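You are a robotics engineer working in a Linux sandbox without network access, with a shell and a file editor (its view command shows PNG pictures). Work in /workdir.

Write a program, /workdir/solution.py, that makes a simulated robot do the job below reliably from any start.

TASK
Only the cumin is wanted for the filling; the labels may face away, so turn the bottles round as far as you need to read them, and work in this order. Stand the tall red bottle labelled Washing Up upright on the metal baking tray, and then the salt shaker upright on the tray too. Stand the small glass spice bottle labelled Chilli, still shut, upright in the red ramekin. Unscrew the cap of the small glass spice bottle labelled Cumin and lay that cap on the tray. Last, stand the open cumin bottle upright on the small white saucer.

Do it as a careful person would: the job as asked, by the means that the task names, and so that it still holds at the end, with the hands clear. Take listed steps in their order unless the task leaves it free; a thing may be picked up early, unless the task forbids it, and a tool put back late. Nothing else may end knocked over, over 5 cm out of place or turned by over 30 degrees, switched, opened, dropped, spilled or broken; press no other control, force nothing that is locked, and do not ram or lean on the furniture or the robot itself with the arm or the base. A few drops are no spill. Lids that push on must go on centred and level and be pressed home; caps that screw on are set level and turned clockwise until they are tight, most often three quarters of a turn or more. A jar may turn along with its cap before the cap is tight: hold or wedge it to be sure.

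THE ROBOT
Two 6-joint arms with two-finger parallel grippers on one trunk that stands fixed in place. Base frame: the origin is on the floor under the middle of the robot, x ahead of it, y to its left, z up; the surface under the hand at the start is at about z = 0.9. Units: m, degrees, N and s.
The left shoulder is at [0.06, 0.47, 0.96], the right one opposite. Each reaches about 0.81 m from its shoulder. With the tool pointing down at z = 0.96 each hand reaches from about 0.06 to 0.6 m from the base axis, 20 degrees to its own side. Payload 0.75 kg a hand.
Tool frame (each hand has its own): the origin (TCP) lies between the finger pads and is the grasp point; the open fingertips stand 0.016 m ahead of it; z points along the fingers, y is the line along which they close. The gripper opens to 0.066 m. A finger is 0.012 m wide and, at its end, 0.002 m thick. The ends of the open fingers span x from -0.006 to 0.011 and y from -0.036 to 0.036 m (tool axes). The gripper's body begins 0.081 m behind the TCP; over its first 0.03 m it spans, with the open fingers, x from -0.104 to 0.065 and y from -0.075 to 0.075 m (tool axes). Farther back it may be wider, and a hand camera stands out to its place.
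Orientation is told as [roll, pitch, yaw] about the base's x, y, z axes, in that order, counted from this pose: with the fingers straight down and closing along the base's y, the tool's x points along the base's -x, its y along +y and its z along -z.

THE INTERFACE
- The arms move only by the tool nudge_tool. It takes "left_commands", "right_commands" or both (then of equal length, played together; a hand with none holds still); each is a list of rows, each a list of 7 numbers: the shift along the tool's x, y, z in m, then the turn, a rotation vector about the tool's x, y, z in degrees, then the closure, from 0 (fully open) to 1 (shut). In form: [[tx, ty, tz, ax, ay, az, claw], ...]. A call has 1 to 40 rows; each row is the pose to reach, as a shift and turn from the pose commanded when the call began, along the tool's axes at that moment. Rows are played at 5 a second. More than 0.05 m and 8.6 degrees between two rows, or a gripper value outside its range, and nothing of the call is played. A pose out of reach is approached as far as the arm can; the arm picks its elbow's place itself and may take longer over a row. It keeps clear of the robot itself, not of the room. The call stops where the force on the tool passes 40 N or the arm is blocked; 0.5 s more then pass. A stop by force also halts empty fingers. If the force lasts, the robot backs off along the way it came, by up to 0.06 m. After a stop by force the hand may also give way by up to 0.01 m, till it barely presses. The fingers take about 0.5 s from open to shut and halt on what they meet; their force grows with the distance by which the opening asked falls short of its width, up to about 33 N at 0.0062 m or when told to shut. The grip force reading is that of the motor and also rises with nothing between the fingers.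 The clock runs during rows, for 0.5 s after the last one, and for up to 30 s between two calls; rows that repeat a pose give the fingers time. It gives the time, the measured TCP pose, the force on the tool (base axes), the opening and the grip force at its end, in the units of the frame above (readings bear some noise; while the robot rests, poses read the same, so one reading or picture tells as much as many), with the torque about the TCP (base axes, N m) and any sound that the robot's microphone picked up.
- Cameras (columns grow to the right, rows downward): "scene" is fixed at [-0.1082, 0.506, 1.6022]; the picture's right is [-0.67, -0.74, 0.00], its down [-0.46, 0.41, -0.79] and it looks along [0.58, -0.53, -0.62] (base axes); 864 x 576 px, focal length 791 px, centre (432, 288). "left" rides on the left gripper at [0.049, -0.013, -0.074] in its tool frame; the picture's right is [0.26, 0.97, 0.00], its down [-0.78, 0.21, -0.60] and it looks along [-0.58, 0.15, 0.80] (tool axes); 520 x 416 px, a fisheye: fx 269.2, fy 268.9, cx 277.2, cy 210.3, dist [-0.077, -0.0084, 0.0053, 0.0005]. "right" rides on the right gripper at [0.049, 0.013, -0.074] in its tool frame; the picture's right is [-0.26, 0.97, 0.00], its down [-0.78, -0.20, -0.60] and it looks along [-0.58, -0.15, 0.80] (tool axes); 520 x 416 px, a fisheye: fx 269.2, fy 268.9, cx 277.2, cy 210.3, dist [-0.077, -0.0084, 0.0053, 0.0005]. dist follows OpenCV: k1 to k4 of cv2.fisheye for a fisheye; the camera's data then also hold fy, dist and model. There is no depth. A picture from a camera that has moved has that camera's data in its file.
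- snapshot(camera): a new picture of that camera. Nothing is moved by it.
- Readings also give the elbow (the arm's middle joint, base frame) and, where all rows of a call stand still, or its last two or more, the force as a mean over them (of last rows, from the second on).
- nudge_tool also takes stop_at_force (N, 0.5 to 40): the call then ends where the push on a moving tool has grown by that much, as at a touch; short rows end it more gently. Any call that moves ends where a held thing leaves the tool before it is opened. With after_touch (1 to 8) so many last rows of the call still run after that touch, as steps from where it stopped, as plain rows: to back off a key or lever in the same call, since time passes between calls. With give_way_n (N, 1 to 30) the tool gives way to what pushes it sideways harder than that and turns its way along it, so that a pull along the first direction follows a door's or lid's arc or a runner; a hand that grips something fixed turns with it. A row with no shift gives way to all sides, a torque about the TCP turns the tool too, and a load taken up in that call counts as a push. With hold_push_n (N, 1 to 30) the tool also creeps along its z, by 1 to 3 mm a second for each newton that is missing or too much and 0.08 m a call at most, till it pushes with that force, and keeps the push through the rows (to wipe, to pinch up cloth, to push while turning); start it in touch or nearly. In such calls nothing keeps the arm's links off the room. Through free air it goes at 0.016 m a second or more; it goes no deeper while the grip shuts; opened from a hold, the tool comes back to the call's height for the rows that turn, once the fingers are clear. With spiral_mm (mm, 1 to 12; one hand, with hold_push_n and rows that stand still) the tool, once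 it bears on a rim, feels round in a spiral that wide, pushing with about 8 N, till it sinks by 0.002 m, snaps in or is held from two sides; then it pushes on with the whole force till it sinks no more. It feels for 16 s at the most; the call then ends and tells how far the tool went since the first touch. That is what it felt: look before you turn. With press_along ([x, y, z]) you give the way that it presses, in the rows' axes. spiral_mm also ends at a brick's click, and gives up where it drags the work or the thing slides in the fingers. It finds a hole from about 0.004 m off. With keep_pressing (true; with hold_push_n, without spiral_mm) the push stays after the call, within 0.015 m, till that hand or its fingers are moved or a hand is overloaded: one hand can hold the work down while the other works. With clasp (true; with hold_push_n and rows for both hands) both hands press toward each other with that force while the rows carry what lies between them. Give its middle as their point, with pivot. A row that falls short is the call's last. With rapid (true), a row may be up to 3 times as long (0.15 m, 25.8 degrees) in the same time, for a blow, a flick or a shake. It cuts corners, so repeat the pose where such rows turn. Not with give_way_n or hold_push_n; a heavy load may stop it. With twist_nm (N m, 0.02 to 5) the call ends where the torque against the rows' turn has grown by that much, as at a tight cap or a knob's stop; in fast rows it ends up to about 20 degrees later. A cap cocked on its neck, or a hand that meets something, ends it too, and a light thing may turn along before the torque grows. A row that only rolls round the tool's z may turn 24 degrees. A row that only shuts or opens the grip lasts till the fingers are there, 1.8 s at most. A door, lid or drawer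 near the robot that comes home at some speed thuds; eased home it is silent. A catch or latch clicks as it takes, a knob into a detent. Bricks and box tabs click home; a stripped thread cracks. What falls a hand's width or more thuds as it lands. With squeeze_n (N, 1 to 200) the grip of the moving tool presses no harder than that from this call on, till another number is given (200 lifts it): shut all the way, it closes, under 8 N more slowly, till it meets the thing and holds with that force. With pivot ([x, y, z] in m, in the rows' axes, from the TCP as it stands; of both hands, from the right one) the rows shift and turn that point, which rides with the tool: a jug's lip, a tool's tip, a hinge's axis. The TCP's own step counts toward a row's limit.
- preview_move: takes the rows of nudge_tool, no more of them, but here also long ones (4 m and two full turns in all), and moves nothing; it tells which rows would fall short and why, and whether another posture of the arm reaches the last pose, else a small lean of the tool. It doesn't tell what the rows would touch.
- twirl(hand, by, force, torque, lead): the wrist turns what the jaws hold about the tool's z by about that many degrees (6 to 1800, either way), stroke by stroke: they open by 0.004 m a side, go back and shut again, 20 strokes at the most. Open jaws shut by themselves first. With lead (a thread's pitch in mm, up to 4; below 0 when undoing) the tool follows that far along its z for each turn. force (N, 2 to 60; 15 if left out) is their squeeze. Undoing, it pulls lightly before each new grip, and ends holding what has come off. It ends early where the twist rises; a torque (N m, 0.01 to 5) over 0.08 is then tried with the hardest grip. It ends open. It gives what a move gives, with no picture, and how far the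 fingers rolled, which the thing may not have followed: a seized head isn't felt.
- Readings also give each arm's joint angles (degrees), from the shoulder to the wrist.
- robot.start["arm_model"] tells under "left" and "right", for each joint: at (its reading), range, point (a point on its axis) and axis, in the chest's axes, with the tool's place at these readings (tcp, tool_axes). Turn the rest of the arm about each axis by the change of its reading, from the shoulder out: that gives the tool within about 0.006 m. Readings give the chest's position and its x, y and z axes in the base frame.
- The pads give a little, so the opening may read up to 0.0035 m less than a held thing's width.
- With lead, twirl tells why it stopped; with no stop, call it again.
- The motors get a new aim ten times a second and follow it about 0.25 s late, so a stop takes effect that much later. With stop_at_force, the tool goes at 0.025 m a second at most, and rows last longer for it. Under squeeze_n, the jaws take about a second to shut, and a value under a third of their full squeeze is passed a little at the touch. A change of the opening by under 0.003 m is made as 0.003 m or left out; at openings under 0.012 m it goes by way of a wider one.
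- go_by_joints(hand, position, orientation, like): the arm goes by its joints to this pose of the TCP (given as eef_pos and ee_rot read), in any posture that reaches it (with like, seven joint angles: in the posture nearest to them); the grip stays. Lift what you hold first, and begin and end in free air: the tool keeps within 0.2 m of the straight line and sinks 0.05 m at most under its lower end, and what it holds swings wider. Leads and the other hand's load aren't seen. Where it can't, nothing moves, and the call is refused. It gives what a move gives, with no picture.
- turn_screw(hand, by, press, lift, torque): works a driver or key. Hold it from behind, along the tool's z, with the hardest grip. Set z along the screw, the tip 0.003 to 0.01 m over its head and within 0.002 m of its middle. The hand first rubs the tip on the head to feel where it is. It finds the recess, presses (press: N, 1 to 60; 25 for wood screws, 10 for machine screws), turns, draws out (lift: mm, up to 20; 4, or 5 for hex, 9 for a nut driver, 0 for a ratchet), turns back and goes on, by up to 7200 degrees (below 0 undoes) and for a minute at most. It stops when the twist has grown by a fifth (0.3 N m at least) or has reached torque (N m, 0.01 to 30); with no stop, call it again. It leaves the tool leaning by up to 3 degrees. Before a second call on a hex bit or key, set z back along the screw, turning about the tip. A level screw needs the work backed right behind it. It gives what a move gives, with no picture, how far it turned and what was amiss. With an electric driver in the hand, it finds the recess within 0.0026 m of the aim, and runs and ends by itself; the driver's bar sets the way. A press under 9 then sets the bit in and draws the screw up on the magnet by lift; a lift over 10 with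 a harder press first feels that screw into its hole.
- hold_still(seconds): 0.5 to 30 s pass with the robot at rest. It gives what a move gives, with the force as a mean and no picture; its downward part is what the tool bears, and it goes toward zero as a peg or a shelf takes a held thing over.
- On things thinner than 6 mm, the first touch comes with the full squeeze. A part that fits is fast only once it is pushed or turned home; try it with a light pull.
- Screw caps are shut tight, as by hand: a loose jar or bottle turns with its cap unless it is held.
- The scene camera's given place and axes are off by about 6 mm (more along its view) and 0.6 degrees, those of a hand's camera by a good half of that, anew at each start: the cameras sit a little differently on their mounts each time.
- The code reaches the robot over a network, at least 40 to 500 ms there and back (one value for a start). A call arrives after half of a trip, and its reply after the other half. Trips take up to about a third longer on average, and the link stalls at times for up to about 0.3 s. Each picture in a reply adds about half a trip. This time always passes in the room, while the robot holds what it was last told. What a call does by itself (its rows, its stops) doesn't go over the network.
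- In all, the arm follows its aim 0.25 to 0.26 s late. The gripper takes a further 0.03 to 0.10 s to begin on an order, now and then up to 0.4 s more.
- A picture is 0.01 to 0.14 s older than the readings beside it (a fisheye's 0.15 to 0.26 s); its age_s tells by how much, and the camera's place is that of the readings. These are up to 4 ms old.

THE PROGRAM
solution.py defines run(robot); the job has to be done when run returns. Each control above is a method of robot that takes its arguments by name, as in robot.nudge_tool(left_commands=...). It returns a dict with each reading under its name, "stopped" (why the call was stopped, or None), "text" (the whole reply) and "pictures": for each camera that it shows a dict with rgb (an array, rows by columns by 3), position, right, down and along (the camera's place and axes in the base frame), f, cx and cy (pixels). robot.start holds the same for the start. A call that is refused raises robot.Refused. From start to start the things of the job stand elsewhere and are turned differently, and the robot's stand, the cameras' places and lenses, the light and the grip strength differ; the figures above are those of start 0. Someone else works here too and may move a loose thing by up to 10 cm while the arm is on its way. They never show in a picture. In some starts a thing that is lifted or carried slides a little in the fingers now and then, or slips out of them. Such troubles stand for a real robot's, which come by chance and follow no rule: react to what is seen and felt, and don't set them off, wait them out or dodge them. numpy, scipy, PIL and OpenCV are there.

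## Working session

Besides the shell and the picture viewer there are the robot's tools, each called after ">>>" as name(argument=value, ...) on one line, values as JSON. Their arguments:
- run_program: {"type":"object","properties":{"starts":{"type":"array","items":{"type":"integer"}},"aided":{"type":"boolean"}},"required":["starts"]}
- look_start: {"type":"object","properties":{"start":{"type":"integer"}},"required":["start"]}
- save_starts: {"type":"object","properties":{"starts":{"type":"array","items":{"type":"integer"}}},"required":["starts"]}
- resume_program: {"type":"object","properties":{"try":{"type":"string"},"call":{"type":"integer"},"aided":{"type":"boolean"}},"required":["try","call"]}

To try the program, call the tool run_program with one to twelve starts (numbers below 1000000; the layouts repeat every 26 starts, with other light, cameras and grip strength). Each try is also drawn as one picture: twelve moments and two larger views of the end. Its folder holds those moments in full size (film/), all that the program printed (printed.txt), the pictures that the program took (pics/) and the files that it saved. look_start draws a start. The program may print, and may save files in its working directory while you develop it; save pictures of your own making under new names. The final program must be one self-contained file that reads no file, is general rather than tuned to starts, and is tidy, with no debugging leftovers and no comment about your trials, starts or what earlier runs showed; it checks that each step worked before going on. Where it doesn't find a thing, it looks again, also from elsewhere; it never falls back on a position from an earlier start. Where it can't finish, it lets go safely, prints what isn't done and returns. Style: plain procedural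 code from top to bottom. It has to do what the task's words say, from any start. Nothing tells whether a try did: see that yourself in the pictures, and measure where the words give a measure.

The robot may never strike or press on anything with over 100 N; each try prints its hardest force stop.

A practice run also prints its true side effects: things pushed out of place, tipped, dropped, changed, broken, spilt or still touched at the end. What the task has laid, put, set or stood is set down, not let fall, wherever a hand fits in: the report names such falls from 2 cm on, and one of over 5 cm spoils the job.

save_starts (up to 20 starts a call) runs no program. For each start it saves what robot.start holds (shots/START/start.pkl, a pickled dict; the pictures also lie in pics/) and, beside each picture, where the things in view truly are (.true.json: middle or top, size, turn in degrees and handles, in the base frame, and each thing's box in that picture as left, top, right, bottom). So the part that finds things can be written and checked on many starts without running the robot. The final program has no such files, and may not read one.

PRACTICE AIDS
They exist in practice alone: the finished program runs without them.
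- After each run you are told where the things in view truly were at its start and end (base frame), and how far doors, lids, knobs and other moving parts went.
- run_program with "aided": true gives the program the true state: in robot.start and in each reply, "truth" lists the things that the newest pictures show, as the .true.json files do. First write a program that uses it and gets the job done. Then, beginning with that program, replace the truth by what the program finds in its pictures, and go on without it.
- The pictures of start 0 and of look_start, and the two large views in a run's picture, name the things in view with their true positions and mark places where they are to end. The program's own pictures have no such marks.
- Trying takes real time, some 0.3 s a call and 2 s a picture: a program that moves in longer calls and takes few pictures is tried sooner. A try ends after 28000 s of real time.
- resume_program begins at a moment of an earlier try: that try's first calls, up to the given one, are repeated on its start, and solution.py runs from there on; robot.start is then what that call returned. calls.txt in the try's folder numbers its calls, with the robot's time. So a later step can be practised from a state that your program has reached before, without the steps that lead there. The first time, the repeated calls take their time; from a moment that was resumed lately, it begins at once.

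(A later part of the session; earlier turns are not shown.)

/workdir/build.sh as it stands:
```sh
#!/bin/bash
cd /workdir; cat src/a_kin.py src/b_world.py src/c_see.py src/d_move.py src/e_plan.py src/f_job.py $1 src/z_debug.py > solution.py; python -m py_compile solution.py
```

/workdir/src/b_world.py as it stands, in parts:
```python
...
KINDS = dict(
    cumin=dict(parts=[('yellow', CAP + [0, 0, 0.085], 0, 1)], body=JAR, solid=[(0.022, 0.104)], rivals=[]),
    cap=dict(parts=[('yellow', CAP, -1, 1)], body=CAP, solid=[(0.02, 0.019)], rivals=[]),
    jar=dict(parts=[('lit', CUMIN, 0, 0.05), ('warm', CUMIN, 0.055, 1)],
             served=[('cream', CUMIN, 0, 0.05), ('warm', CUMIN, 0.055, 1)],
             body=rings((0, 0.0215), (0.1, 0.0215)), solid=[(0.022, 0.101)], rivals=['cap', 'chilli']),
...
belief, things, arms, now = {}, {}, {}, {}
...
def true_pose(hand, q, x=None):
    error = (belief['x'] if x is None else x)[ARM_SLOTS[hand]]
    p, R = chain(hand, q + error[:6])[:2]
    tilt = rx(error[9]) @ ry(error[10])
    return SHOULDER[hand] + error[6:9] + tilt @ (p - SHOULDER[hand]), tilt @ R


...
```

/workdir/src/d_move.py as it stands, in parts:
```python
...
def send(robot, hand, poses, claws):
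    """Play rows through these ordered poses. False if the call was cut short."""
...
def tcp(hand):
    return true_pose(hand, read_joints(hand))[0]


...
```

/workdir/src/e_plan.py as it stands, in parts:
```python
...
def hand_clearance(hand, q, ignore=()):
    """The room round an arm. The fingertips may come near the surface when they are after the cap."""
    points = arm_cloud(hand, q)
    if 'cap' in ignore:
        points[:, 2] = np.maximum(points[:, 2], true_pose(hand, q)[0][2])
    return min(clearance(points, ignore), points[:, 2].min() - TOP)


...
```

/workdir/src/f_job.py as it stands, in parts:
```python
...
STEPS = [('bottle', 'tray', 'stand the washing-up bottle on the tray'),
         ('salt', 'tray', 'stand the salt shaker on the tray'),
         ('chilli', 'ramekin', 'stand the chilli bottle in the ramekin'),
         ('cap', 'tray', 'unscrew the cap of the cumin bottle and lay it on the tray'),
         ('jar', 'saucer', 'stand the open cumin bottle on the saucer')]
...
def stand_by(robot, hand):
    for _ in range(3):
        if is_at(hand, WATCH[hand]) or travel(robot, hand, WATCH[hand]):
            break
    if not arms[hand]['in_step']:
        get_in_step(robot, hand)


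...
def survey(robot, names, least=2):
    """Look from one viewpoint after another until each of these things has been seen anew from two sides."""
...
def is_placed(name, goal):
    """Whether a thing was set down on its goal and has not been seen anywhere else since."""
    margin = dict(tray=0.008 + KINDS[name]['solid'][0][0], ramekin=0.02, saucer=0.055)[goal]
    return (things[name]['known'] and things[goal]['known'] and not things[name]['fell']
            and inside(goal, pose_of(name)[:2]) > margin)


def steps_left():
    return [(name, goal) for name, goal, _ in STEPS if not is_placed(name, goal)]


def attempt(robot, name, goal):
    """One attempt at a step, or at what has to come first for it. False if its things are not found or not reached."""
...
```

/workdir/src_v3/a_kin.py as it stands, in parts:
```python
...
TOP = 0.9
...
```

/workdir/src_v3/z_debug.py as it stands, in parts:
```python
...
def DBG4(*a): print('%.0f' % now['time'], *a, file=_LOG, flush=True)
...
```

```bash
cd /workdir && cat src/f_job.py src/z_debug.py tmp/chaos.py tmp/ev.sh
```

```text
# ---------------------------------------------------------------- the job

STEPS = [('bottle', 'tray', 'stand the washing-up bottle on the tray'),
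         ('salt', 'tray', 'stand the salt shaker on the tray'),
         ('chilli', 'ramekin', 'stand the chilli bottle in the ramekin'),
         ('cap', 'tray', 'unscrew the cap of the cumin bottle and lay it on the tray'),
         ('jar', 'saucer', 'stand the open cumin bottle on the saucer')]
WATCH = dict(left=np.array([0.33, 0.26, 1.27, 68, 0, 0]), right=np.array([0.3, -0.22, 1.24, 70, 0, 0]))
VIEWPOINTS = [('left', WATCH['left']), ('right', WATCH['right']),
              ('left', np.array([0.3, 0.39, 1.28, 72, 0, 0])), ('left', np.array([0.27, 0.14, 1.24, 68, 0, 0])),
              ('right', np.array([0.29, -0.06, 1.2, 64, 0, 0])), ('right', np.array([0.42, -0.12, 1.19, 62, 0, 0])),
              ('left', np.array([0.45, 0.22, 1.27, 55, 0, 0])), ('left', np.array([0.24, 0.46, 1.28, 68, 0, 0])),
              ('left', np.array([0.42, 0.42, 1.27, 60, 0, 0]))]


def is_at(hand, stance):
    return np.linalg.norm(tcp(hand) - stance[:3]) < 0.03


def stand_by(robot, hand):
    for _ in range(3):
        if is_at(hand, WATCH[hand]) or travel(robot, hand, WATCH[hand]):
            break
    if not arms[hand]['in_step']:
        get_in_step(robot, hand)


def get_ready(robot):
    for hand in HANDS:
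        q = read_joints(hand)
        tucked = joints_for(hand, np.r_[SHOULDER[hand][:2] + 0.28 * np.array([np.cos(q[0]), np.sin(q[0])]), 1.28, 65, 0, 0])
        follow(robot, hand, sweep([q, tucked]))
        get_in_step(robot, hand)
    for hand in ('right', 'left'):
        for y, roll in ((0.45, 0), (0.3, 0), (0.4, 40)):
            travel(robot, hand, np.array([0.45, y if hand == 'left' else y - 0.7, 1.34, 5, 0, roll]))
            if calibrate_camera(robot, hand):
                break
            DBG4('calibration failed', hand)
        stand_by(robot, hand)


def survey(robot, names, least=2):
    """Look from one viewpoint after another until each of these things has been seen anew from two sides."""
    names = [name for name in names if name in things and things[name]['exists']]
    for name in names:
        things[name]['seen_from'] = []
    for count, (hand, stance) in enumerate(VIEWPOINTS, 1):
        stand_by(robot, other(hand))
        if not is_at(hand, stance):
            travel(robot, hand, stance)
        look(robot, hand, KINDS)
        if count >= least and all(is_sure(name) for name in names):
            break
    stand_by(robot, hand)
    DBG4('SURVEY', count, 'missing', [name for name in names if not is_sure(name)])


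def peek(robot, hand, name, stance):
    """From just short of a thing, check that it still stands where the stance expects it."""
    hover = raised(stance, hover_height(hand, stance, name))
    for back, pitch in ((0.035, 50), (0.06, 42), (0.09, 35)):
        spot = np.r_[hover[:3] - back * unit(stance_axes(hand, stance)[:, 2] * [1, 1, 0]), max(pitch, stance[3]), stance[4:]]
        while joints_for(hand, spot) is not None and hand_clearance(hand, joints_for(hand, spot)) < 0.012:
            spot = raised(spot, 0.02)
        if travel(robot, hand, spot):
            return look(robot, hand)[name] and np.linalg.norm(pose_of(name)[:2] - stance[:2]) < 0.012
    return False


def has_grip(hand):
    return now[hand + '_width'] > 0.01


def has_slipped(hand):
    """Whether the held thing is gone or hangs by a narrower part."""
    held = arms[hand]['holds']
    return now[hand + '_width'] < held['width'] - (0.006 if held['name'] == 'bottle' else 0.002)


def feel_down(robot, hand, lowest):
    """Go down in small steps until the hand stops following, at most to this stance."""
    stuck = stops = 0
    while stuck < 2 and stops < 4 and tcp(hand)[2] > lowest[2] + 0.002 and has_grip(hand):
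        z = tcp(hand)[2]
        if step_to(robot, hand, raised(lowest, z - lowest[2] - 0.004)):
            stuck = stuck + 1 if tcp(hand)[2] > z - 0.0015 else 0
        else:
            stops += 1
        DBG4('  down', np.round((tcp(hand) - lowest[:3]) * 1e3 - [0, 0, 22], 1), now[hand + '_ft_force'], now[hand + '_width'])


def grip(robot, hand, name, stance):
    """Lower the open fingers round a thing and shut them. False, with the hand clear of it, if that fails."""
    if not peek(robot, hand, name, stance):
        DBG4('NOT SEEN', name)
        return False
    stance = np.r_[pose_of(name)[:2], stance[2:]]
    hover = raised(stance, hover_height(hand, stance, name))
    if not (travel(robot, hand, hover) and settle(robot, hand, hover)):
        return False
    above = raised(stance, 0.012 if name == 'cap' else 0)
    if move_straight(robot, hand, [hover, above]) and settle(robot, hand, above):
        if name == 'cap':
            feel_down(robot, hand, stance)
        set_claw(robot, hand, 1)
        DBG4('closed', hand, name, now[hand + '_width'], now[hand + '_gripper_force'])
        if has_grip(hand):
            return True
    let_go(robot, hand, name)
    return False


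def take_hold(robot, hand, name):
    """Note how a thing that was just gripped sits in the hand."""
    p, R = true_pose(hand, read_joints(hand))
    top, radius = foot_of(name) + KINDS[name]['body'][:, 2].max() * UP, now[hand + '_width'] / 2
    face = [[top - radius * np.cross(R[:, 1], UP) + across * R[:, 1] - down * UP for across in np.arange(-0.008, 0.0081, 0.001)]
            for down in np.arange(0, 0.11, 0.001)]
    arms[hand]['holds'] = dict(name=name, body=(placed(name, KINDS[name]['body'], pose_of(name)) - p) @ R,
                               face=(face - p) @ R, width=2 * radius, height=p[2] - things[name]['floor'])
    arms[hand]['holds']['picture'] = held_face(robot, hand)


def let_go(robot, hand, name, claw=0):
    """Free the fingers from a thing and rise straight up until they are clear of it."""
    if arms[hand]['holds']:
        things[name]['fell'] = not has_grip(hand)
        arms[hand]['holds'] = None
        assume(name, np.r_[tcp(hand)[:2], pose_of(name)[2]], 0.01)
    if has_grip(hand):
        set_claw(robot, hand, claw)
    for share in (1, 0.8, 0.6):
        stance = stance_of(hand)
        if move_straight(robot, hand, [stance, raised(stance, max(0.02, share * hover_height(hand, stance, name)))]):
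            break
    if arms[hand]['claw']:
        set_claw(robot, hand, 0)


def set_down(robot, hand, stance):
    """Lower the held thing until it stands, by feel all the way if it has slipped, and let go of it."""
    if not has_slipped(hand):
        near = raised(stance, 0.016 + slide_of(robot, hand))
        if tcp(hand)[2] > near[2]:
            move_straight(robot, hand, [stance_of(hand), near])
    feel_down(robot, hand, raised(stance, -0.022))
    let_go(robot, hand, arms[hand]['holds']['name'])


def haul(robot, hand, way):
    """Follow a way in short stretches, so that a thing that slips is not dragged far."""
    stretch = []
    for q in straight(hand, way, read_joints(hand)):
        if stretch and np.linalg.norm((true_pose(hand, q)[0] - tcp(hand))[:2]) > 0.025:
            if not follow(robot, hand, stretch, 0.016) or has_slipped(hand):
                DBG4('HAUL STOPPED', np.round(tcp(hand), 3), now[hand + '_width'])
                return False
            stretch = []
        stretch.append(q)
    return follow(robot, hand, stretch, 0.016) and not has_slipped(hand) and settle(robot, hand, way[-1])


def carry(robot, hand, pitch, goal):
    """Take the lifted thing to its goal and set it down; to the counter if the goal is gone or it slips onto a rim."""
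    held = arms[hand]['holds']
    for _ in range(5):
        if has_slipped(hand):
            DBG4('SLIPPED', now[hand + '_width'])
            if not has_grip(hand) or clearance(np.r_[tcp(hand)[:2], TOP][None]) > KINDS[held['name']]['solid'][0][0]:
                break
            held.update(height=held['height'] + LIFT, width=now[hand + '_width'])
            goal = 'counter'
        way, end = best_way(hand, pitch, goal)
        if way is None:
            DBG4('NO WAY')
            break
        DBG4('way', np.round([way[0], way[1], way[10], way[-1]], 3).tolist())
        if haul(robot, hand, way) and not has_slipped(hand):
            DBG4('carried', now[hand + '_width'])
            if goal == 'counter':
                return set_down(robot, hand, end)
            before = pose_of(goal).copy()
            look(robot, hand)
            if is_at(other(hand), WATCH[other(hand)]) and look(robot, other(hand), [goal])[goal] is False:
                DBG4('GOAL GONE')
                goal = 'counter'
            elif np.linalg.norm((pose_of(goal) - before)[:2]) < 0.006:
                return set_down(robot, hand, end)
    stance = stance_of(hand)
    stance[2] = floor_at(stance[:2]) + held['height']
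    set_down(robot, hand, stance)


def shift(robot, name, goal):
    """One attempt at moving a thing to a goal. False if no hand can do that from where it stands."""
    things[name]['fell'] = False
    cost, hand, stance = best_grasp(name, goal)
    DBG4('PLAN', name, goal, round(cost, 2), hand, stance if stance is None else np.round(stance, 3).tolist())
    if hand is None:
        return False
    if grip(robot, hand, name, stance):
        take_hold(robot, hand, name)
        stance[:3] = tcp(hand)
        lifted = move_straight(robot, hand, [stance, raised(stance, LIFT)])
        DBG4('lifted', now[hand + '_width'])
        if lifted and not has_slipped(hand) and slide_of(robot, hand) < 0.009:
            carry(robot, hand, stance[3], goal)
        else:
            DBG4('SLID')
            set_down(robot, hand, stance)
    stand_by(robot, hand)
    return True


def unscrew(robot, top):
    """Turn the cap anticlockwise, stroke by stroke, until a light pull lifts it off the bottle in the right hand."""
    first, last = rolled(top, STROKE), rolled(top, -STROKE)
    for stroke in range(12):
        if not (move_straight(robot, 'left', [last if stroke else top, first], 0.03) and settle(robot, 'left', first)):
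            return False
        set_claw(robot, 'left', 1)
        if not (has_grip('left') and has_grip('right') and move_straight(robot, 'left', [first, last], 0.025)):
            return False
        if stroke >= 2:
            apart = tcp('left')[2] - tcp('right')[2]
            step_to(robot, 'left', np.r_[last[:2], tcp('left')[2] + 0.01, last[3:]])
            DBG4('pull', stroke, round((tcp('left')[2] - tcp('right')[2] - apart) * 1e3, 1), now['left_width'], now['right_width'])
            if tcp('left')[2] - tcp('right')[2] > apart + 0.004:
                return move_straight(robot, 'left', [raised(last, 0.01), raised(last, 0.035)]) and has_grip('right')
            step_to(robot, 'left', last)
        set_claw(robot, 'left', AJAR)
    return False


def lay_cap_down(robot):
    """With the cap just off and in the left hand: take it aside and lay it on the tray."""
    things['cumin'].update(exists=False, known=False)
    assume('jar', pose_of('cumin'), 0.004)
    assume('cap', np.r_[tcp('left')[:2], 0], 0.004)
    things['cap']['floor'] = tcp('left')[2] - GRIPS['cap'][0][1]
    take_hold(robot, 'left', 'cap')
    stance = stance_of('left')
    away = np.r_[stance[:2] + 0.1 * unit(stance[:2] - SHOULDER['right'][:2]), stance[2], 90, 0, 0]
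    move_straight(robot, 'left', [stance, away], 0.018)
    carry(robot, 'left', 90, 'tray')


def open_cumin(robot):
    """One attempt at holding the cumin bottle, taking its cap off and laying that on the tray."""
    if not grip(robot, 'right', 'cumin', opening_stances(pose_of('cumin')[:2])[0]):
        return
    DBG4('holding', now['right_width'])
    assume('cumin', pose_of('cumin').copy(), 0.004)
    top = opening_stances(pose_of('cumin')[:2])[1]
    hover = raised(top, 0.05)
    outside = hover + np.r_[0.1 * unit(SHOULDER['left'][:2] - top[:2]), 0.04, 0, 0, 0]
    if travel(robot, 'left', outside) and move_straight(robot, 'left', [outside, hover], 0.02):
        if look(robot, 'left')['cumin']:
            top[:2] = hover[:2] = pose_of('cumin')[:2]
            set_claw(robot, 'left', 0.15)
            if settle(robot, 'left', hover) and move_straight(robot, 'left', [hover, top]) and unscrew(robot, top):
                lay_cap_down(robot)
        if things['cumin']['exists']:
            let_go(robot, 'left', 'cumin', AJAR)
    stand_by(robot, 'left')
    let_go(robot, 'right', 'cumin' if things['cumin']['exists'] else 'jar')


def is_placed(name, goal):
    """Whether a thing was set down on its goal and has not been seen anywhere else since."""
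    margin = dict(tray=0.008 + KINDS[name]['solid'][0][0], ramekin=0.02, saucer=0.055)[goal]
    return (things[name]['known'] and things[goal]['known'] and not things[name]['fell']
            and inside(goal, pose_of(name)[:2]) > margin)


def steps_left():
    return [(name, goal) for name, goal, _ in STEPS if not is_placed(name, goal)]


def attempt(robot, name, goal):
    """One attempt at a step, or at what has to come first for it. False if its things are not found or not reached."""
    if not things[name]['exists']:
        name = 'cumin'
    if not (things[name]['seen_from'] and things[goal]['seen_from']):
        survey(robot, [name, goal])
        return bool(things[name]['seen_from'] and things[goal]['seen_from'])
    if name == 'cumin' and opens_at(pose_of(name)[:2]):
        open_cumin(robot)
    elif not (name != 'cumin' and shift(robot, name, goal) or is_placed(name, goal) or shift(robot, name, 'counter')):
        return False
    survey(robot, ['cumin', 'cap', 'jar', goal] if name == 'cumin' else [name, goal])
    return True


def run(robot):
    begin(robot.start)
    get_ready(robot)
    survey(robot, KINDS, 5)
    for _ in range(24):
        if not steps_left():
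            survey(robot, KINDS)
        if not steps_left() or not attempt(robot, *steps_left()[0]):
            break
    for name, goal, words in STEPS:
        if not (is_placed(name, goal) and things[name]['seen_from']):
            print('Not done:', words)


import pickle, time, traceback
_L = {}
_LOG = open('log.txt', 'w')
_REC = []
def DBG(name, view, near, vis, score, pose): _L[name] = '%s %.2f/%.1f' % (name[:3], near, vis) + (' G%.2f(%.2f,%.2f)' % (score, *pose[:2]) if score != near else '')
def DBG2(name, view, s, n): _L[name] += ' s%.0f' % s
def DBG4(*a): print('%.0f' % now['time'], *a, file=_LOG, flush=True)
def DBG5(name, score, vis, pose): _L[name] = _L.get(name, name[:3]) + ' G%.2f/%.1f(%.2f,%.2f)' % (score, vis, *pose[:2])
def DBG3(view, seen):
    DBG4(('face#%d' if seen is None else 'look#%d') % len(_REC), view['hand'][0], ' | '.join(v + ('' if k in seen else ' X') for k, v in _L.items() if '/0.0' not in v)); _L.clear()
    import copy
    _REC.append(dict(seen=seen, hand=view['hand'], jpg=cv2.imencode('.png', view['lens']['rgb'])[1], lens={k: v for k, v in view['lens'].items() if k != 'rgb'},
                     belief=copy.deepcopy(belief), things=copy.deepcopy(things), arms=copy.deepcopy(arms), now={k: v for k, v in now.items() if k not in ('pictures', 'arm_model')}))
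_run = run
def run(robot):
    t0 = time.process_time()
    try: _run(robot)
    finally:
        DBG4('cpu', time.process_time() - t0)
        pickle.dump(_REC, open('rec.pkl', 'wb'))
_rng = []
def rng():
    if not _rng: _rng.append(np.random.default_rng(int(abs(belief['x'].sum()) * 1e7)))
    return _rng[0]
_carry, _attempt, _done = carry, attempt, set()
def carry(robot, hand, pitch, goal):
    if arms[hand]['holds']['name'] == 'cap' and 'drop' not in _done:
        _done.add('drop')
        way, end = best_way(hand, pitch, goal)
        k = int(rng().integers(0, 14))
        if k: move_straight(robot, hand, way[:k + 1], 0.016)
        set_claw(robot, hand, 0); set_claw(robot, hand, 1)
        DBG4('CHAOS drop', k, np.round(tcp(hand), 3))
    return _carry(robot, hand, pitch, goal)
def attempt(robot, name, goal):
    n = name if things[name]['exists'] else 'cumin'
    if n not in _done:
        _done.add(n)
        if rng().random() < 0.5:
            who = goal if goal != 'tray' and rng().random() < 0.6 else n
            for _ in range(50):
                a, d = rng().uniform(0, 7), rng().uniform(0.02, 0.1)
                xy = pose_of(who)[:2] + d * np.array([np.cos(a), np.sin(a)])
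                if clearance(np.r_[xy, TOP][None], [who]) > KINDS[who]['solid'][0][0] + 0.02 and xy[0] > 0.35:
                    belief['x'][THING_SLOTS[who][:2]] = xy
                    DBG4('CHAOS moved', who, round(d, 3), np.round(xy, 3))
                    break
    return _attempt(robot, name, goal)
#!/bin/bash
# events of a batch, one line per start
for d in /workdir/runs/$1*; do echo -n "${d##*start}: "; cat $d/printed.txt; awk '
/PLAN/{printf "| %s>%s(%s) ",substr($3,1,3),substr($4,1,3),substr($6,1,1)}
/holding/{printf "| OPEN "}
/closed/{printf "w%.0f ",$5*1000}
/ slide /{if($3>2)printf "slide%s ",$3}
/  down/{s=$0; sub(/.*down \[/,"",s); sub(/\].*/,"",s); n=split(s,a," "); dz=a[n]; pend=1}
/travel/{if(pend)printf "z%s ",dz; pend=0}
/settled/{if($4>3)printf "settle%s ",$4}
/pull/{printf "p%s ",$4}
/SURVEY/{printf "S%s",$3; if($5!="[]")printf "%s",$5; printf " "}
/CUT|REFUSED/{printf "<<%s>> ",substr($0,1,130)}
/SLID|SLIPPED|HAUL|NO WAY|NOT SEEN|GONE|CHAOS|calibration/{printf "<<%s>> ",$0}
END{print ""}' $d/log.txt; done
```

```bash
cd /workdir && cat > tmp/chaos2.py <<'EOF'
_rng = []
def rng():
    if not _rng: _rng.append(np.random.default_rng(int(abs(belief['x'].sum()) * 1e7)))
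    return _rng[0]
_carry, _follow, _done, _st = carry, follow, set(), dict(count=None, victim=None)
def carry(robot, hand, pitch, goal):
    name = arms[hand]['holds']['name']
    if _st['victim'] is None: _st['victim'] = ['bottle', 'salt', 'chilli', 'jar'][int(rng().integers(0, 4))]
    if name in ('cap', _st['victim']) and name not in _done:
        _done.add(name)
        _st['count'] = int(rng().integers(1, 6))
    _carry(robot, hand, pitch, goal)
    _st['count'] = None
def follow(robot, hand, path, pace=0.03):
    ok = _follow(robot, hand, path, pace)
    if _st['count'] is not None and pace == 0.016:
        _st['count'] -= 1
        if _st['count'] == 0:
            _st['count'] = None
            w = now[hand + '_width']
            c = 1 - (w + 0.008) / 0.066
            send(robot, hand, [arms[hand]['aim']] * 10, [c] * 4 + [1] * 6)
            DBG4('CHAOS drop', arms[hand]['holds']['name'], np.round(tcp(hand), 3), w, now[hand + '_width'])
    return ok
EOF
./build.sh tmp/chaos2.py && ls runs | tail -3
```

```text
018_start20
018_start426969
018_start905751
```

>>> run_program(starts=[0,14,20,3,7,9])

```text
start 0: the program ran to its end; ended at 765 s after 359 calls; force stops 0; side effects: none; picture: runs/019_start0/film.png
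truly, at the start (base frame, m): washing-up liquid middle [0.36, 0.327, 1.012], turned 112.0 degrees; baking tray middle [0.66, 0.23, 0.909], turned -90.0 degrees; salt shaker middle [0.38, 0.21, 0.944], turned 90.0 degrees; spice jar middle [0.473, 0.101, 0.95], turned 132.0 degrees; ramekin middle [0.58, -0.05, 0.923], turned -90.0 degrees; spice jar middle [0.352, 0.114, 0.95], turned -95.0 degrees; saucer middle [0.43, -0.11, 0.91], turned -90.0 degrees; lid middle [0.352, 0.114, 0.994], turned -95.0 degrees; lid middle [0.473, 0.101, 0.994], turned 132.0 degrees; dough scrap middle [0.602, -0.595, 0.904]; dough round middle [0.624, -0.554, 0.906]; round dough cutter middle [0.652, -0.482, 0.925], turned -83.0 degrees; top left chest drawer middle [0.498, 0.175, 0.78], slid to 0.0 (shut 0.0, open 0.475); dough round middle [0.634, -0.614, 0.905]
truly, at the end (base frame, m): washing-up liquid middle [0.683, 0.242, 1.016], turned 118.0 degrees; baking tray middle [0.66, 0.23, 0.909], turned -90.0 degrees; salt shaker middle [0.568, 0.187, 0.948], turned 100.0 degrees; spice jar middle [0.585, -0.048, 0.958], turned 86.0 degrees; ramekin middle [0.58, -0.05, 0.923], turned -90.0 degrees; spice jar middle [0.426, -0.11, 0.956], turned -81.0 degrees; saucer middle [0.43, -0.11, 0.91], turned -90.0 degrees; lid middle [0.585, -0.048, 1.002], turned 86.0 degrees; lid middle [0.59, 0.327, 0.913], turned -45.0 degrees
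truly, parts that move: top left chest drawer slides from 0 (shut) to 475 (open) mm: 0 at the start, 0 to 0 on the way, 0 at the end; cooker oven dial turns from 0 (shut) to 260 (open) degrees: 0 at the start, 0 to 0 on the way, 0 at the end; second left chest drawer slides from 0 (shut) to 475 (open) mm: 0 at the start, 0 to 0 on the way, 0 at the end; third left chest drawer slides from 0 (shut) to 475 (open) mm: 0 at the start, 0 to 0 on the way, 0 at the end; cooker front right knob turns from 180 (shut) to 0 (open) degrees: 180 at the start, 180 to 180 on the way, 180 at the end

start 14: the program ran to its end; ended at 1074 s after 417 calls; force stops 0; side effects: none; picture: runs/019_start14/film.png
truly, at the start (base frame, m): washing-up liquid middle [0.422, 0.374, 1.012], turned -148.0 degrees; baking tray middle [0.71, 0.23, 0.909], turned -90.0 degrees; salt shaker middle [0.43, 0.21, 0.944], turned 90.0 degrees; spice jar middle [0.335, -0.061, 0.95], turned -43.0 degrees; ramekin middle [0.63, -0.05, 0.923], turned -90.0 degrees; spice jar middle [0.533, 0.202, 0.95], turned -179.0 degrees; saucer middle [0.48, -0.11, 0.91], turned -90.0 degrees; lid middle [0.533, 0.202, 0.994], turned -179.0 degrees; lid middle [0.335, -0.061, 0.994], turned -43.0 degrees; top left chest drawer middle [0.548, 0.175, 0.78], slid to 0.0 (shut 0.0, open 0.475); dough scrap middle [0.652, -0.595, 0.904]
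truly, at the end (base frame, m): washing-up liquid middle [0.704, 0.256, 1.016], turned -155.0 degrees; baking tray middle [0.71, 0.23, 0.909], turned -90.0 degrees; salt shaker middle [0.659, 0.11, 0.948], turned 94.0 degrees; spice jar middle [0.634, -0.051, 0.958], turned -64.0 degrees; ramekin middle [0.63, -0.05, 0.923], turned -90.0 degrees; spice jar middle [0.482, -0.109, 0.956], turned 146.0 degrees; saucer middle [0.48, -0.11, 0.91], turned -90.0 degrees; lid middle [0.634, -0.051, 1.002], turned -64.0 degrees
truly, parts that move: top left chest drawer slides from 0 (shut) to 475 (open) mm: 0 at the start, 0 to 0 on the way, 0 at the end; cooker oven dial turns from 0 (shut) to 260 (open) degrees: 0 at the start, 0 to 0 on the way, 0 at the end; cooker front right knob turns from 180 (shut) to 0 (open) degrees: 180 at the start, 180 to 180 on the way, 180 at the end; second left chest drawer slides from 0 (shut) to 475 (open) mm: 0 at the start, 0 to 0 on the way, 0 at the end; third left chest drawer slides from 0 (shut) to 475 (open) mm: 0 at the start, 0 to 0 on the way, 0 at the end; cooker back right knob turns from 180 (shut) to 0 (open) degrees: 180 at the start, 180 to 180 on the way, 180 at the end

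start 20: the program ran to its end; ended at 843 s after 393 calls; force stops 0; side effects: none; picture: runs/019_start20/film.png
truly, at the start (base frame, m): washing-up liquid middle [0.37, 0.344, 1.012], turned -118.0 degrees; baking tray middle [0.71, 0.18, 0.909], turned -90.0 degrees; salt shaker middle [0.43, 0.16, 0.944], turned 90.0 degrees; spice jar middle [0.394, 0.081, 0.95], turned -131.0 degrees; ramekin middle [0.63, -0.1, 0.923], turned -90.0 degrees; spice jar middle [0.478, 0.061, 0.95], turned 20.0 degrees; saucer middle [0.48, -0.16, 0.91], turned -90.0 degrees; lid middle [0.394, 0.081, 0.994], turned -131.0 degrees; lid middle [0.478, 0.061, 0.994], turned 20.0 degrees; top left chest drawer middle [0.548, 0.125, 0.78], slid to 0.0 (shut 0.0, open 0.475)
truly, at the end (base frame, m): washing-up liquid middle [0.719, 0.221, 1.016], turned -117.0 degrees; baking tray middle [0.71, 0.18, 0.909], turned -90.0 degrees; salt shaker middle [0.638, 0.101, 0.948], turned 97.0 degrees; spice jar middle [0.632, -0.096, 0.958], turned -161.0 degrees; ramekin middle [0.63, -0.1, 0.923], turned -90.0 degrees; spice jar middle [0.482, -0.157, 0.956], turned -7.0 degrees; saucer middle [0.48, -0.16, 0.91], turned -90.0 degrees; lid middle [0.632, -0.096, 1.002], turned -161.0 degrees
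truly, parts that move: top left chest drawer slides from 0 (shut) to 475 (open) mm: 0 at the start, 0 to 0 on the way, 0 at the end; cooker oven dial turns from 0 (shut) to 260 (open) degrees: 0 at the start, 0 to 0 on the way, 0 at the end; cooker front right knob turns from 180 (shut) to 0 (open) degrees: 180 at the start, 180 to 180 on the way, 180 at the end; second left chest drawer slides from 0 (shut) to 475 (open) mm: 0 at the start, 0 to 0 on the way, 0 at the end; third left chest drawer slides from 0 (shut) to 475 (open) mm: 0 at the start, 0 to 0 on the way, 0 at the end; cooker back right knob turns from 180 (shut) to 0 (open) degrees: 180 at the start, 180 to 180 on the way, 180 at the end

start 3: the program ran to its end; ended at 868 s after 389 calls; force stops 0; side effects: none; picture: runs/019_start3/film.png
truly, at the start (base frame, m): washing-up liquid middle [0.433, 0.401, 1.012], turned -7.0 degrees; baking tray middle [0.66, 0.23, 0.909], turned -90.0 degrees; salt shaker middle [0.38, 0.21, 0.944], turned 90.0 degrees; spice jar middle [0.317, 0.015, 0.95], turned 174.0 degrees; ramekin middle [0.58, -0.05, 0.923], turned -90.0 degrees; spice jar middle [0.429, 0.063, 0.95], turned 166.0 degrees; saucer middle [0.43, -0.11, 0.91], turned -90.0 degrees; lid middle [0.317, 0.015, 0.994], turned 174.0 degrees; lid middle [0.429, 0.063, 0.994], turned 166.0 degrees; dough scrap middle [0.602, -0.595, 0.904]; top left chest drawer middle [0.498, 0.175, 0.78], slid to 0.0 (shut 0.0, open 0.475); dough round middle [0.624, -0.554, 0.906]; round dough cutter middle [0.652, -0.482, 0.925], turned -83.0 degrees; dough round middle [0.634, -0.614, 0.905]
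truly, at the end (base frame, m): washing-up liquid middle [0.691, 0.248, 1.016], turned -15.0 degrees; baking tray middle [0.66, 0.23, 0.909], turned -90.0 degrees; salt shaker middle [0.592, 0.151, 0.948], turned 97.0 degrees; spice jar middle [0.581, -0.05, 0.958], turned 150.0 degrees; ramekin middle [0.58, -0.05, 0.923], turned -90.0 degrees; spice jar middle [0.432, -0.109, 0.956], turned 157.0 degrees; saucer middle [0.43, -0.11, 0.91], turned -90.0 degrees; lid middle [0.581, -0.05, 1.002], turned 150.0 degrees
truly, parts that move: top left chest drawer slides from 0 (shut) to 475 (open) mm: 0 at the start, 0 to 0 on the way, 0 at the end; cooker oven dial turns from 0 (shut) to 260 (open) degrees: 0 at the start, 0 to 0 on the way, 0 at the end; cooker front right knob turns from 180 (shut) to 0 (open) degrees: 180 at the start, 180 to 180 on the way, 180 at the end; second left chest drawer slides from 0 (shut) to 475 (open) mm: 0 at the start, 0 to 0 on the way, 0 at the end; third left chest drawer slides from 0 (shut) to 475 (open) mm: 0 at the start, 0 to 0 on the way, 0 at the end

start 7: the program ran to its end; ended at 693 s after 292 calls; force stops 0; side effects: none; picture: runs/019_start7/film.png
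truly, at the start (base frame, m): washing-up liquid middle [0.439, 0.343, 1.012], turned 119.0 degrees; baking tray middle [0.66, 0.23, 0.909], turned -90.0 degrees; salt shaker middle [0.38, 0.21, 0.944], turned 90.0 degrees; spice jar middle [0.415, 0.047, 0.95], turned -50.0 degrees; ramekin middle [0.58, -0.05, 0.923], turned -90.0 degrees; spice jar middle [0.483, 0.228, 0.95], turned 119.0 degrees; saucer middle [0.43, -0.11, 0.91], turned -90.0 degrees; lid middle [0.483, 0.228, 0.994], turned 119.0 degrees; lid middle [0.415, 0.047, 0.994], turned -50.0 degrees; dough scrap middle [0.602, -0.595, 0.904]; top left chest drawer middle [0.498, 0.175, 0.78], slid to 0.0 (shut 0.0, open 0.475); dough round middle [0.624, -0.554, 0.906]; round dough cutter middle [0.652, -0.482, 0.925], turned -83.0 degrees; dough round middle [0.634, -0.614, 0.905]
truly, at the end (base frame, m): washing-up liquid middle [0.69, 0.253, 1.016], turned 117.0 degrees; baking tray middle [0.66, 0.23, 0.909], turned -90.0 degrees; salt shaker middle [0.61, 0.131, 0.948], turned 97.0 degrees; spice jar middle [0.578, -0.048, 0.958], turned -66.0 degrees; ramekin middle [0.58, -0.05, 0.923], turned -90.0 degrees; spice jar middle [0.391, 0.117, 0.95], turned 100.0 degrees; saucer middle [0.43, -0.11, 0.91], turned -90.0 degrees; lid middle [0.508, 0.234, 0.919], turned 114.0 degrees; lid middle [0.578, -0.048, 1.002], turned -66.0 degrees
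truly, parts that move: top left chest drawer slides from 0 (shut) to 475 (open) mm: 0 at the start, 0 to 0 on the way, 0 at the end; cooker oven dial turns from 0 (shut) to 260 (open) degrees: 0 at the start, 0 to 0 on the way, 0 at the end; cooker front right knob turns from 180 (shut) to 0 (open) degrees: 180 at the start, 180 to 180 on the way, 180 at the end; second left chest drawer slides from 0 (shut) to 475 (open) mm: 0 at the start, 0 to 0 on the way, 0 at the end
Not done: unscrew the cap of the cumin bottle and lay it on the tray
Not done: stand the open cumin bottle on the saucer

start 9: the program ran to its end; ended at 945 s after 406 calls; force stops 0; side effects: none; picture: runs/019_start9/film.png
truly, at the start (base frame, m): washing-up liquid middle [0.353, 0.325, 1.012], turned 82.0 degrees; baking tray middle [0.66, 0.23, 0.909], turned -90.0 degrees; salt shaker middle [0.38, 0.21, 0.944], turned 90.0 degrees; spice jar middle [0.404, 0.067, 0.95], turned 23.0 degrees; ramekin middle [0.58, -0.05, 0.923], turned -90.0 degrees; spice jar middle [0.467, 0.182, 0.95], turned -27.0 degrees; saucer middle [0.43, -0.11, 0.91], turned -90.0 degrees; lid middle [0.467, 0.182, 0.994], turned -27.0 degrees; lid middle [0.404, 0.067, 0.994], turned 23.0 degrees; dough scrap middle [0.602, -0.595, 0.904]; dough round middle [0.624, -0.554, 0.906]; top left chest drawer middle [0.498, 0.175, 0.78], slid to 0.0 (shut 0.0, open 0.475); round dough cutter middle [0.652, -0.482, 0.925], turned -83.0 degrees; dough round middle [0.634, -0.614, 0.905]
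truly, at the end (base frame, m): washing-up liquid middle [0.689, 0.251, 1.016], turned 91.0 degrees; baking tray middle [0.66, 0.23, 0.909], turned -90.0 degrees; salt shaker middle [0.61, 0.112, 0.948], turned 92.0 degrees; spice jar middle [0.58, -0.048, 0.958], turned 4.0 degrees; ramekin middle [0.58, -0.05, 0.923], turned -90.0 degrees; spice jar middle [0.433, -0.111, 0.956], turned -43.0 degrees; saucer middle [0.43, -0.11, 0.91], turned -90.0 degrees; lid middle [0.58, -0.048, 1.002], turned 4.0 degrees
truly, parts that move: top left chest drawer slides from 0 (shut) to 475 (open) mm: 0 at the start, 0 to 0 on the way, 0 at the end; cooker oven dial turns from 0 (shut) to 260 (open) degrees: 0 at the start, 0 to 0 on the way, 0 at the end; second left chest drawer slides from 0 (shut) to 475 (open) mm: 0 at the start, 0 to 0 on the way, 0 at the end; cooker front right knob turns from 180 (shut) to 0 (open) degrees: 180 at the start, 180 to 180 on the way, 180 at the end; third left chest drawer slides from 0 (shut) to 475 (open) mm: 0 at the start, 0 to 0 on the way, 0 at the end
```

```bash
cd /workdir && tmp/ev.sh 019; tail -30 runs/019_start7/log.txt | cut -c1-260
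```

```text
0: S5 | bot>tra(l) w25 z8.2 S3 | sal>tra(l) w34 z-1.1 S3 | chi>ram(r) w40 <<286 CHAOS drop chilli [0.538 0.02  1.047] 0.0403 0.0>> <<286 HAUL STOPPED [0.538 0.02  1.047] 0.0>> <<286 SLIPPED 0.0>> S5 | chi>ram(r) w41 z1.7 S5 w40 | OPEN p0.2 p7.8 <<536 CHAOS drop cap [0.445 0.237 0.956] 0.0374 0.0>> <<536 HAUL STOPPED [0.445 0.237 0.956] 0.0>> <<536 SLIPPED 0.0>> S3 | cap>tra(l) w37 z9.1 S2 | jar>sau(l) w39 z2. S2 S5 
14: S5 | bot>tra(l) w28 <<109 CHAOS drop bottle [0.475 0.343 1.138] 0.0279 0.0>> <<109 HAUL STOPPED [0.475 0.343 1.138] 0.0>> <<109 SLIPPED 0.0>> S3 | bot>tra(l) w28 z1.1 S2 | sal>tra(l) w36 z-2.7 S4 | chi>ram(r) w41 z-0.6 S5 | cum>cou(l) w42 z-0.5 S3 w41 | OPEN p0.4 p9.8 <<778 CHAOS drop cap [0.487 0.237 0.955] 0.0377 0.0>> <<778 HAUL STOPPED [0.487 0.237 0.955] 0.0>> <<778 SLIPPED 0.0>> S3 | cap>tra(l) w38 z2.8 S2 | jar>sau(r) w41 z1.1 S2 S7 
20: S5 | bot>tra(l) w28 <<95 CHAOS drop bottle [0.467 0.314 1.141] 0.0276 0.0>> <<95 HAUL STOPPED [0.467 0.314 1.141] 0.0>> <<95 SLIPPED 0.0>> S3 | bot>tra(l) w27 z0.2 S2 | sal>tra(l) w36 z-3.6 S4 | chi>ram(r) w41 z0.8 S5 | cum>cou(l) w42 z0. S3 w41 | OPEN p-0.2 p13.7 <<632 CHAOS drop cap [0.501 0.238 0.955] 0.0377 0.0>> <<632 HAUL STOPPED [0.501 0.238 0.955] 0.0>> <<632 SLIPPED 0.0>> S2 | cap>tra(l) w38 z1.5 S2 | jar>sau(r) w41 slide3 z3.4 S2 S5 
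3: S5 | bot>tra(l) w29 z1.4 S2 | sal>tra(l) w37 z-1. S4 | chi>ram(r) w41 <<288 CHAOS drop chilli [0.367 0.    1.011] 0.0412 0.0368>> <<288 HAUL STOPPED [0.367 0.    1.011] 0.0368>> <<288 SLIPPED 0.0368>> z39.7 S2 | chi>ram(r) w41 z-1.2 S5 | cum>cou(l) w42 z0.4 S3 w41 | OPEN p0.3 p10.1 <<633 CHAOS drop cap [0.507 0.258 0.972] 0.0377 0.0>> <<633 HAUL STOPPED [0.507 0.258 0.972] 0.0>> <<633 SLIPPED 0.0>> S3 | cap>tra(l) w38 z0.3 S2 | jar>sau(l) w41 z0.4 S2 S5 
7: Not done: unscrew the cap of the cumin bottle and lay it on the tray
Not done: stand the open cumin bottle on the saucer
S5 | bot>tra(l) w28 <<93 CHAOS drop bottle [0.482 0.327 1.155] 0.0281 0.0>> <<93 HAUL STOPPED [0.482 0.327 1.155] 0.0>> <<93 SLIPPED 0.0>> S3 | bot>tra(l) w28 z-0.5 S3 | sal>tra(l) w36 z-2.6 S4 | chi>ram(r) w41 z-0.9 S5 | cum>cou(l) w42 z-1. S3 w40 | OPEN p-1.4 p8.8 <<657 CHAOS drop cap [0.492 0.246 0.971] 0.0379 0.0>> <<657 HAUL STOPPED [0.492 0.246 0.971] 0.0>> <<657 SLIPPED 0.0>> S3 | cap>tra(N) | cap>cou(N) 
9: S5 | bot>tra(l) w29 <<100 CHAOS drop bottle [0.409 0.318 1.131] 0.0289 0.0125>> <<100 HAUL STOPPED [0.409 0.318 1.131] 0.0125>> <<100 SLIPPED 0.0125>> z32. S3 | bot>tra(l) w29 z0.1 S2 | sal>tra(l) w36 z3.9 S4 | chi>ram(r) w41 z-1.1 S5 | cum>cou(l) w41 z-0.5 S3 w40 | OPEN p-1.5 p9.8 <<688 CHAOS drop cap [0.476 0.234 0.96 ] 0.0374 0.0>> <<688 HAUL STOPPED [0.476 0.234 0.96 ] 0.0>> <<688 SLIPPED 0.0>> S4 | cap>tra(l) w37 z4.7 S2 | jar>sau(l) w41 slide7 z5.7 S2 S5 
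530 travel right [0.391, 0.118, 1.064, 12.5, 0.0, 0.0] 0.027
534 settled right 0 [-1.6 -0.2 -1.4]
538 settled right 0 [ 1.1 -1.2 -0.1]
542 closed right cumin 0.04 30.4
542 holding 0.04
542 travel left [0.323, 0.191, 1.096, 90.0, 0.0, 72.657] 0.068
552 look#49 l cum 0.73/0.4 s0 | sau 0.32/0.2 X | ram 0.58/0.5 s1 | chi 0.10/0.3 X | tra 0.44/0.3 s2 | sal 1.00/0.8 X
557 settled left 1 [-0.7  0.5  0.2]
564 settled left 0 [0.1 0.7 0.7]
583 settled left 0 [ 0.6  0.5 -2.5]
600 settled left 0 [-0.2  0.4  0.7]
612 pull 2 -1.4 0.0381 0.0399
622 settled left 0 [ 0.4 -0.8 -0.6]
634 pull 3 8.8 0.0379 0.0399
638 face#50 l 
644 way [[0.444, 0.204, 1.039, 89.688, 0.0, 0.145], [0.444, 0.204, 0.955, 89.688, 0.0, 0.145], [0.516, 0.267, 0.972, 84.844, 10.0, 0.072], [0.589, 0.33, 0.972, 80.0, 20.0, 0.0]]
657 CHAOS drop cap [0.492 0.246 0.971] 0.0379 0.0
657 HAUL STOPPED [0.492 0.246 0.971] 0.0
657 SLIPPED 0.0
663 travel left [0.33, 0.26, 1.27, 68.0, 0.0, 0.0] 0.044
675 travel right [0.3, -0.22, 1.24, 70.0, 0.0, 0.0] 0.04
682 look#51 l cap 0.39/1.0 G0.68/1.0(0.51,0.23) | jar 0.94/1.0 s0 | sau 1.00/0.7 s0 | ram 0.91/0.6 s0 | chi 0.25/0.7 G0.49/0.9(0.84,-0.06) X | tra 0.97/0.9 s0 | sal 1.00/0.9 s0
684 look#52 r jar 0.49/0.3 s0 | sau 0.96/1.0 s1 | bot 0.88/1.0 s0 | ram 0.97/0.6 s0 | chi 1.00/0.7 s1 | tra 0.69/0.5 s2 | sal 0.71/0.8 G0.70/0.8(0.61,0.12) X
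684 travel left [0.3, 0.39, 1.28, 72.0, 0.0, 0.0] 0.234
689 look#53 l cap 0.73/1.0 s1 | jar 0.93/1.0 s1 | sau 1.00/1.0 s1 | bot 0.90/1.0 s0 | ram 0.26/0.2 X | tra 0.97/0.7 s0 | sal 0.22/0.2 X
689 travel left [0.33, 0.26, 1.27, 68.0, 0.0, 0.0] 0.232
693 SURVEY 3 missing []
693 PLAN cap tray inf None None
693 PLAN cap counter inf None None
693 cpu 13.755240656
```

View /workdir/runs/019_start7/film.png

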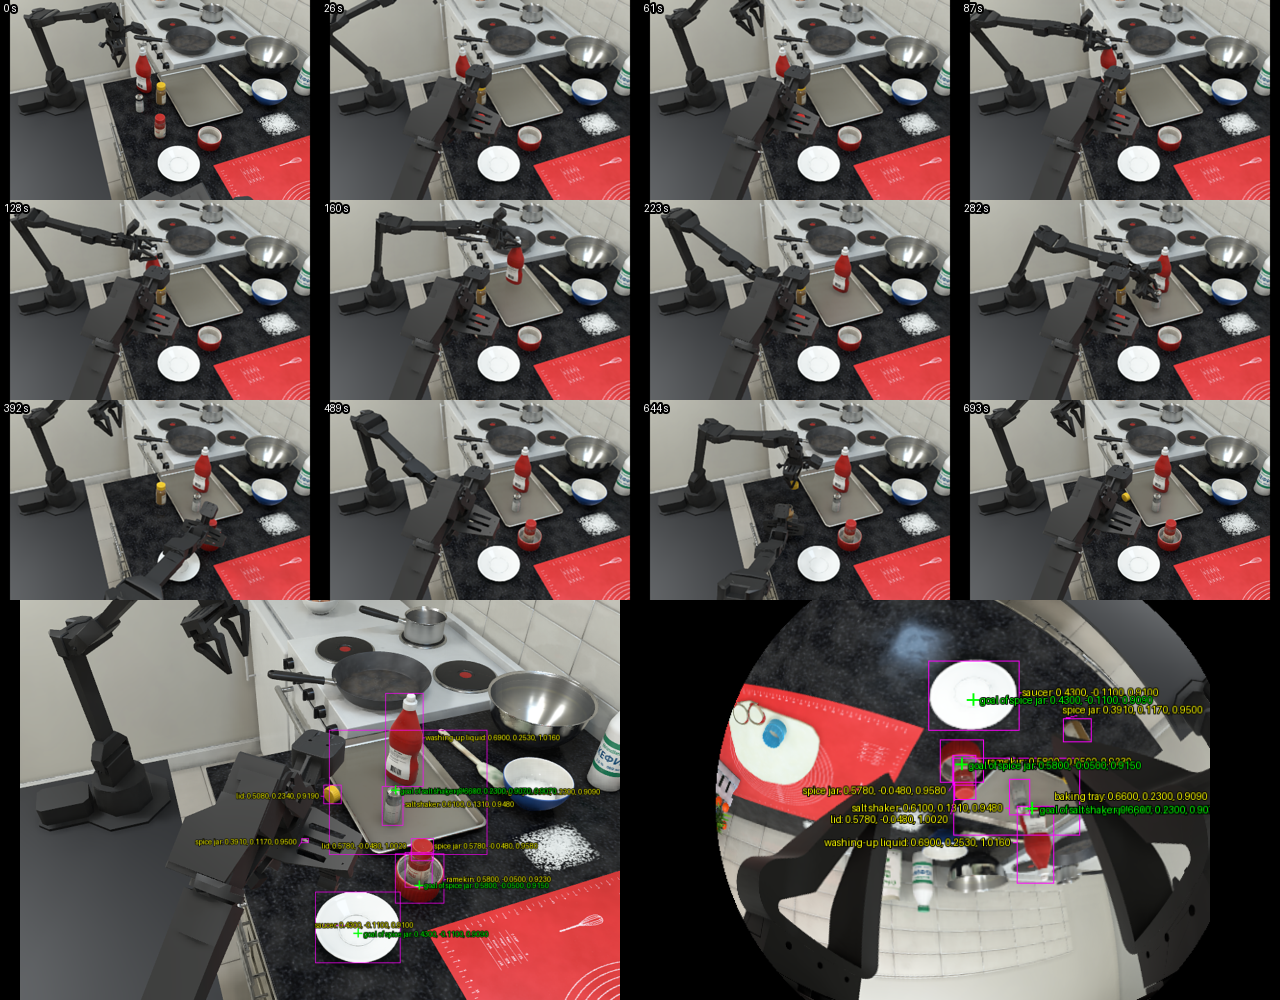

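```bash
cd /workdir && cat mkres.py && python - <<'EOF'
import re
p='src/e_plan.py'; s=open(p).read()
s=s.replace("""        points[:, 2] = np.maximum(points[:, 2], true_pose(hand, q)[0][2])
""","""        points[:, 2] = np.maximum(points[:, 2], TOP + 0.026)
""")
s=s.replace('''"""The room round an arm. The fingertips may come near the surface when they are after the cap."""''','''"""The room round an arm. The fingertips may come near the surface and low rims when they are after the cap."""''')
open(p,'w').write(s)
EOF
tail -8 runs/019_start7/calls.txt | cut -c1-150
```

```text
# python mkres.py run_dir look_index extra.py : build a solution that resumes from that look with function go(robot) of extra.py
import sys,pickle,base64,zlib,glob,os
d=glob.glob('runs/*'+sys.argv[1])[-1];e=pickle.load(open(d+'/rec.pkl','rb'))[int(sys.argv[2])]
st={k:e[k] for k in('belief','things','arms','now')}
call=[l.split()[0] for l in open(d+'/calls.txt') if 'snapshot' in l and abs(float(l.split()[1])-e['now']['time'])<0.3]
open('tmp/res.py','w').write('''
import pickle, base64, zlib
def run(robot):
    st = pickle.loads(zlib.decompress(base64.b64decode(%r)))
    for d, k in ((belief, 'belief'), (things, 'things'), (arms, 'arms'), (now, 'now')): d.update(st[k])
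    go(robot)
'''%base64.b64encode(zlib.compress(pickle.dumps(st)))+open(sys.argv[3]).read())
os.system('./build.sh tmp/res.py');print(d,'call',call)
285 681.6 s hold_still
286 681.8 s snapshot
287 683.5 s hold_still
288 683.8 s snapshot
289 687.6 s nudge_tool
290 688.8 s hold_still
291 689.1 s snapshot
292 692.6 s nudge_tool
```

```bash
cd /workdir && cat > tmp/go.py <<'EOF'
def go(robot):
    stand_by(robot, 'left')
    for _ in range(24):
        if not steps_left():
            survey(robot, KINDS)
        if not steps_left() or not attempt(robot, *steps_left()[0]):
            break
    for name, goal, words in STEPS:
        if not (is_placed(name, goal) and things[name]['seen_from']):
            print('Not done:', words)
EOF
python mkres.py 019_start7 53 tmp/go.py
```

```text
runs/019_start7 call []
```

>>> resume_program(try="019_start7", call=291)

```text
start 7: the program ran to its end; ended at 992 s after 139 calls; force stops 0; side effects: none; picture: runs/020_start7/film.png
truly, at the start (base frame, m): washing-up liquid middle [0.439, 0.343, 1.012], turned 119.0 degrees; baking tray middle [0.66, 0.23, 0.909], turned -90.0 degrees; salt shaker middle [0.38, 0.21, 0.944], turned 90.0 degrees; spice jar middle [0.415, 0.047, 0.95], turned -50.0 degrees; ramekin middle [0.58, -0.05, 0.923], turned -90.0 degrees; spice jar middle [0.483, 0.228, 0.95], turned 119.0 degrees; saucer middle [0.43, -0.11, 0.91], turned -90.0 degrees; lid middle [0.483, 0.228, 0.994], turned 119.0 degrees; lid middle [0.415, 0.047, 0.994], turned -50.0 degrees; dough scrap middle [0.602, -0.595, 0.904]; top left chest drawer middle [0.498, 0.175, 0.78], slid to 0.0 (shut 0.0, open 0.475); dough round middle [0.624, -0.554, 0.906]; round dough cutter middle [0.652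, -0.482, 0.925], turned -83.0 degrees; dough round middle [0.634, -0.614, 0.905]
truly, at the end (base frame, m): washing-up liquid middle [0.689, 0.252, 1.016], turned 118.0 degrees; baking tray middle [0.659, 0.228, 0.909], turned -90.0 degrees; salt shaker middle [0.61, 0.129, 0.948], turned 97.0 degrees; spice jar middle [0.578, -0.048, 0.958], turned -66.0 degrees; ramekin middle [0.58, -0.05, 0.923], turned -90.0 degrees; spice jar middle [0.431, -0.111, 0.956], turned 89.0 degrees; saucer middle [0.43, -0.11, 0.91], turned -90.0 degrees; lid middle [0.578, -0.048, 1.002], turned -66.0 degrees
truly, parts that move: top left chest drawer slides from 0 (shut) to 475 (open) mm: 0 at the start, 0 to 0 on the way, 0 at the end; cooker oven dial turns from 0 (shut) to 260 (open) degrees: 0 at the start, 0 to 0 on the way, 0 at the end; cooker front right knob turns from 180 (shut) to 0 (open) degrees: 180 at the start, 180 to 180 on the way, 180 at the end; second left chest drawer slides from 0 (shut) to 475 (open) mm: 0 at the start, 0 to 0 on the way, 0 at the end; third left chest drawer slides from 0 (shut) to 475 (open) mm: 0 at the start, 0 to 0 on the way, 0 at the end
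```

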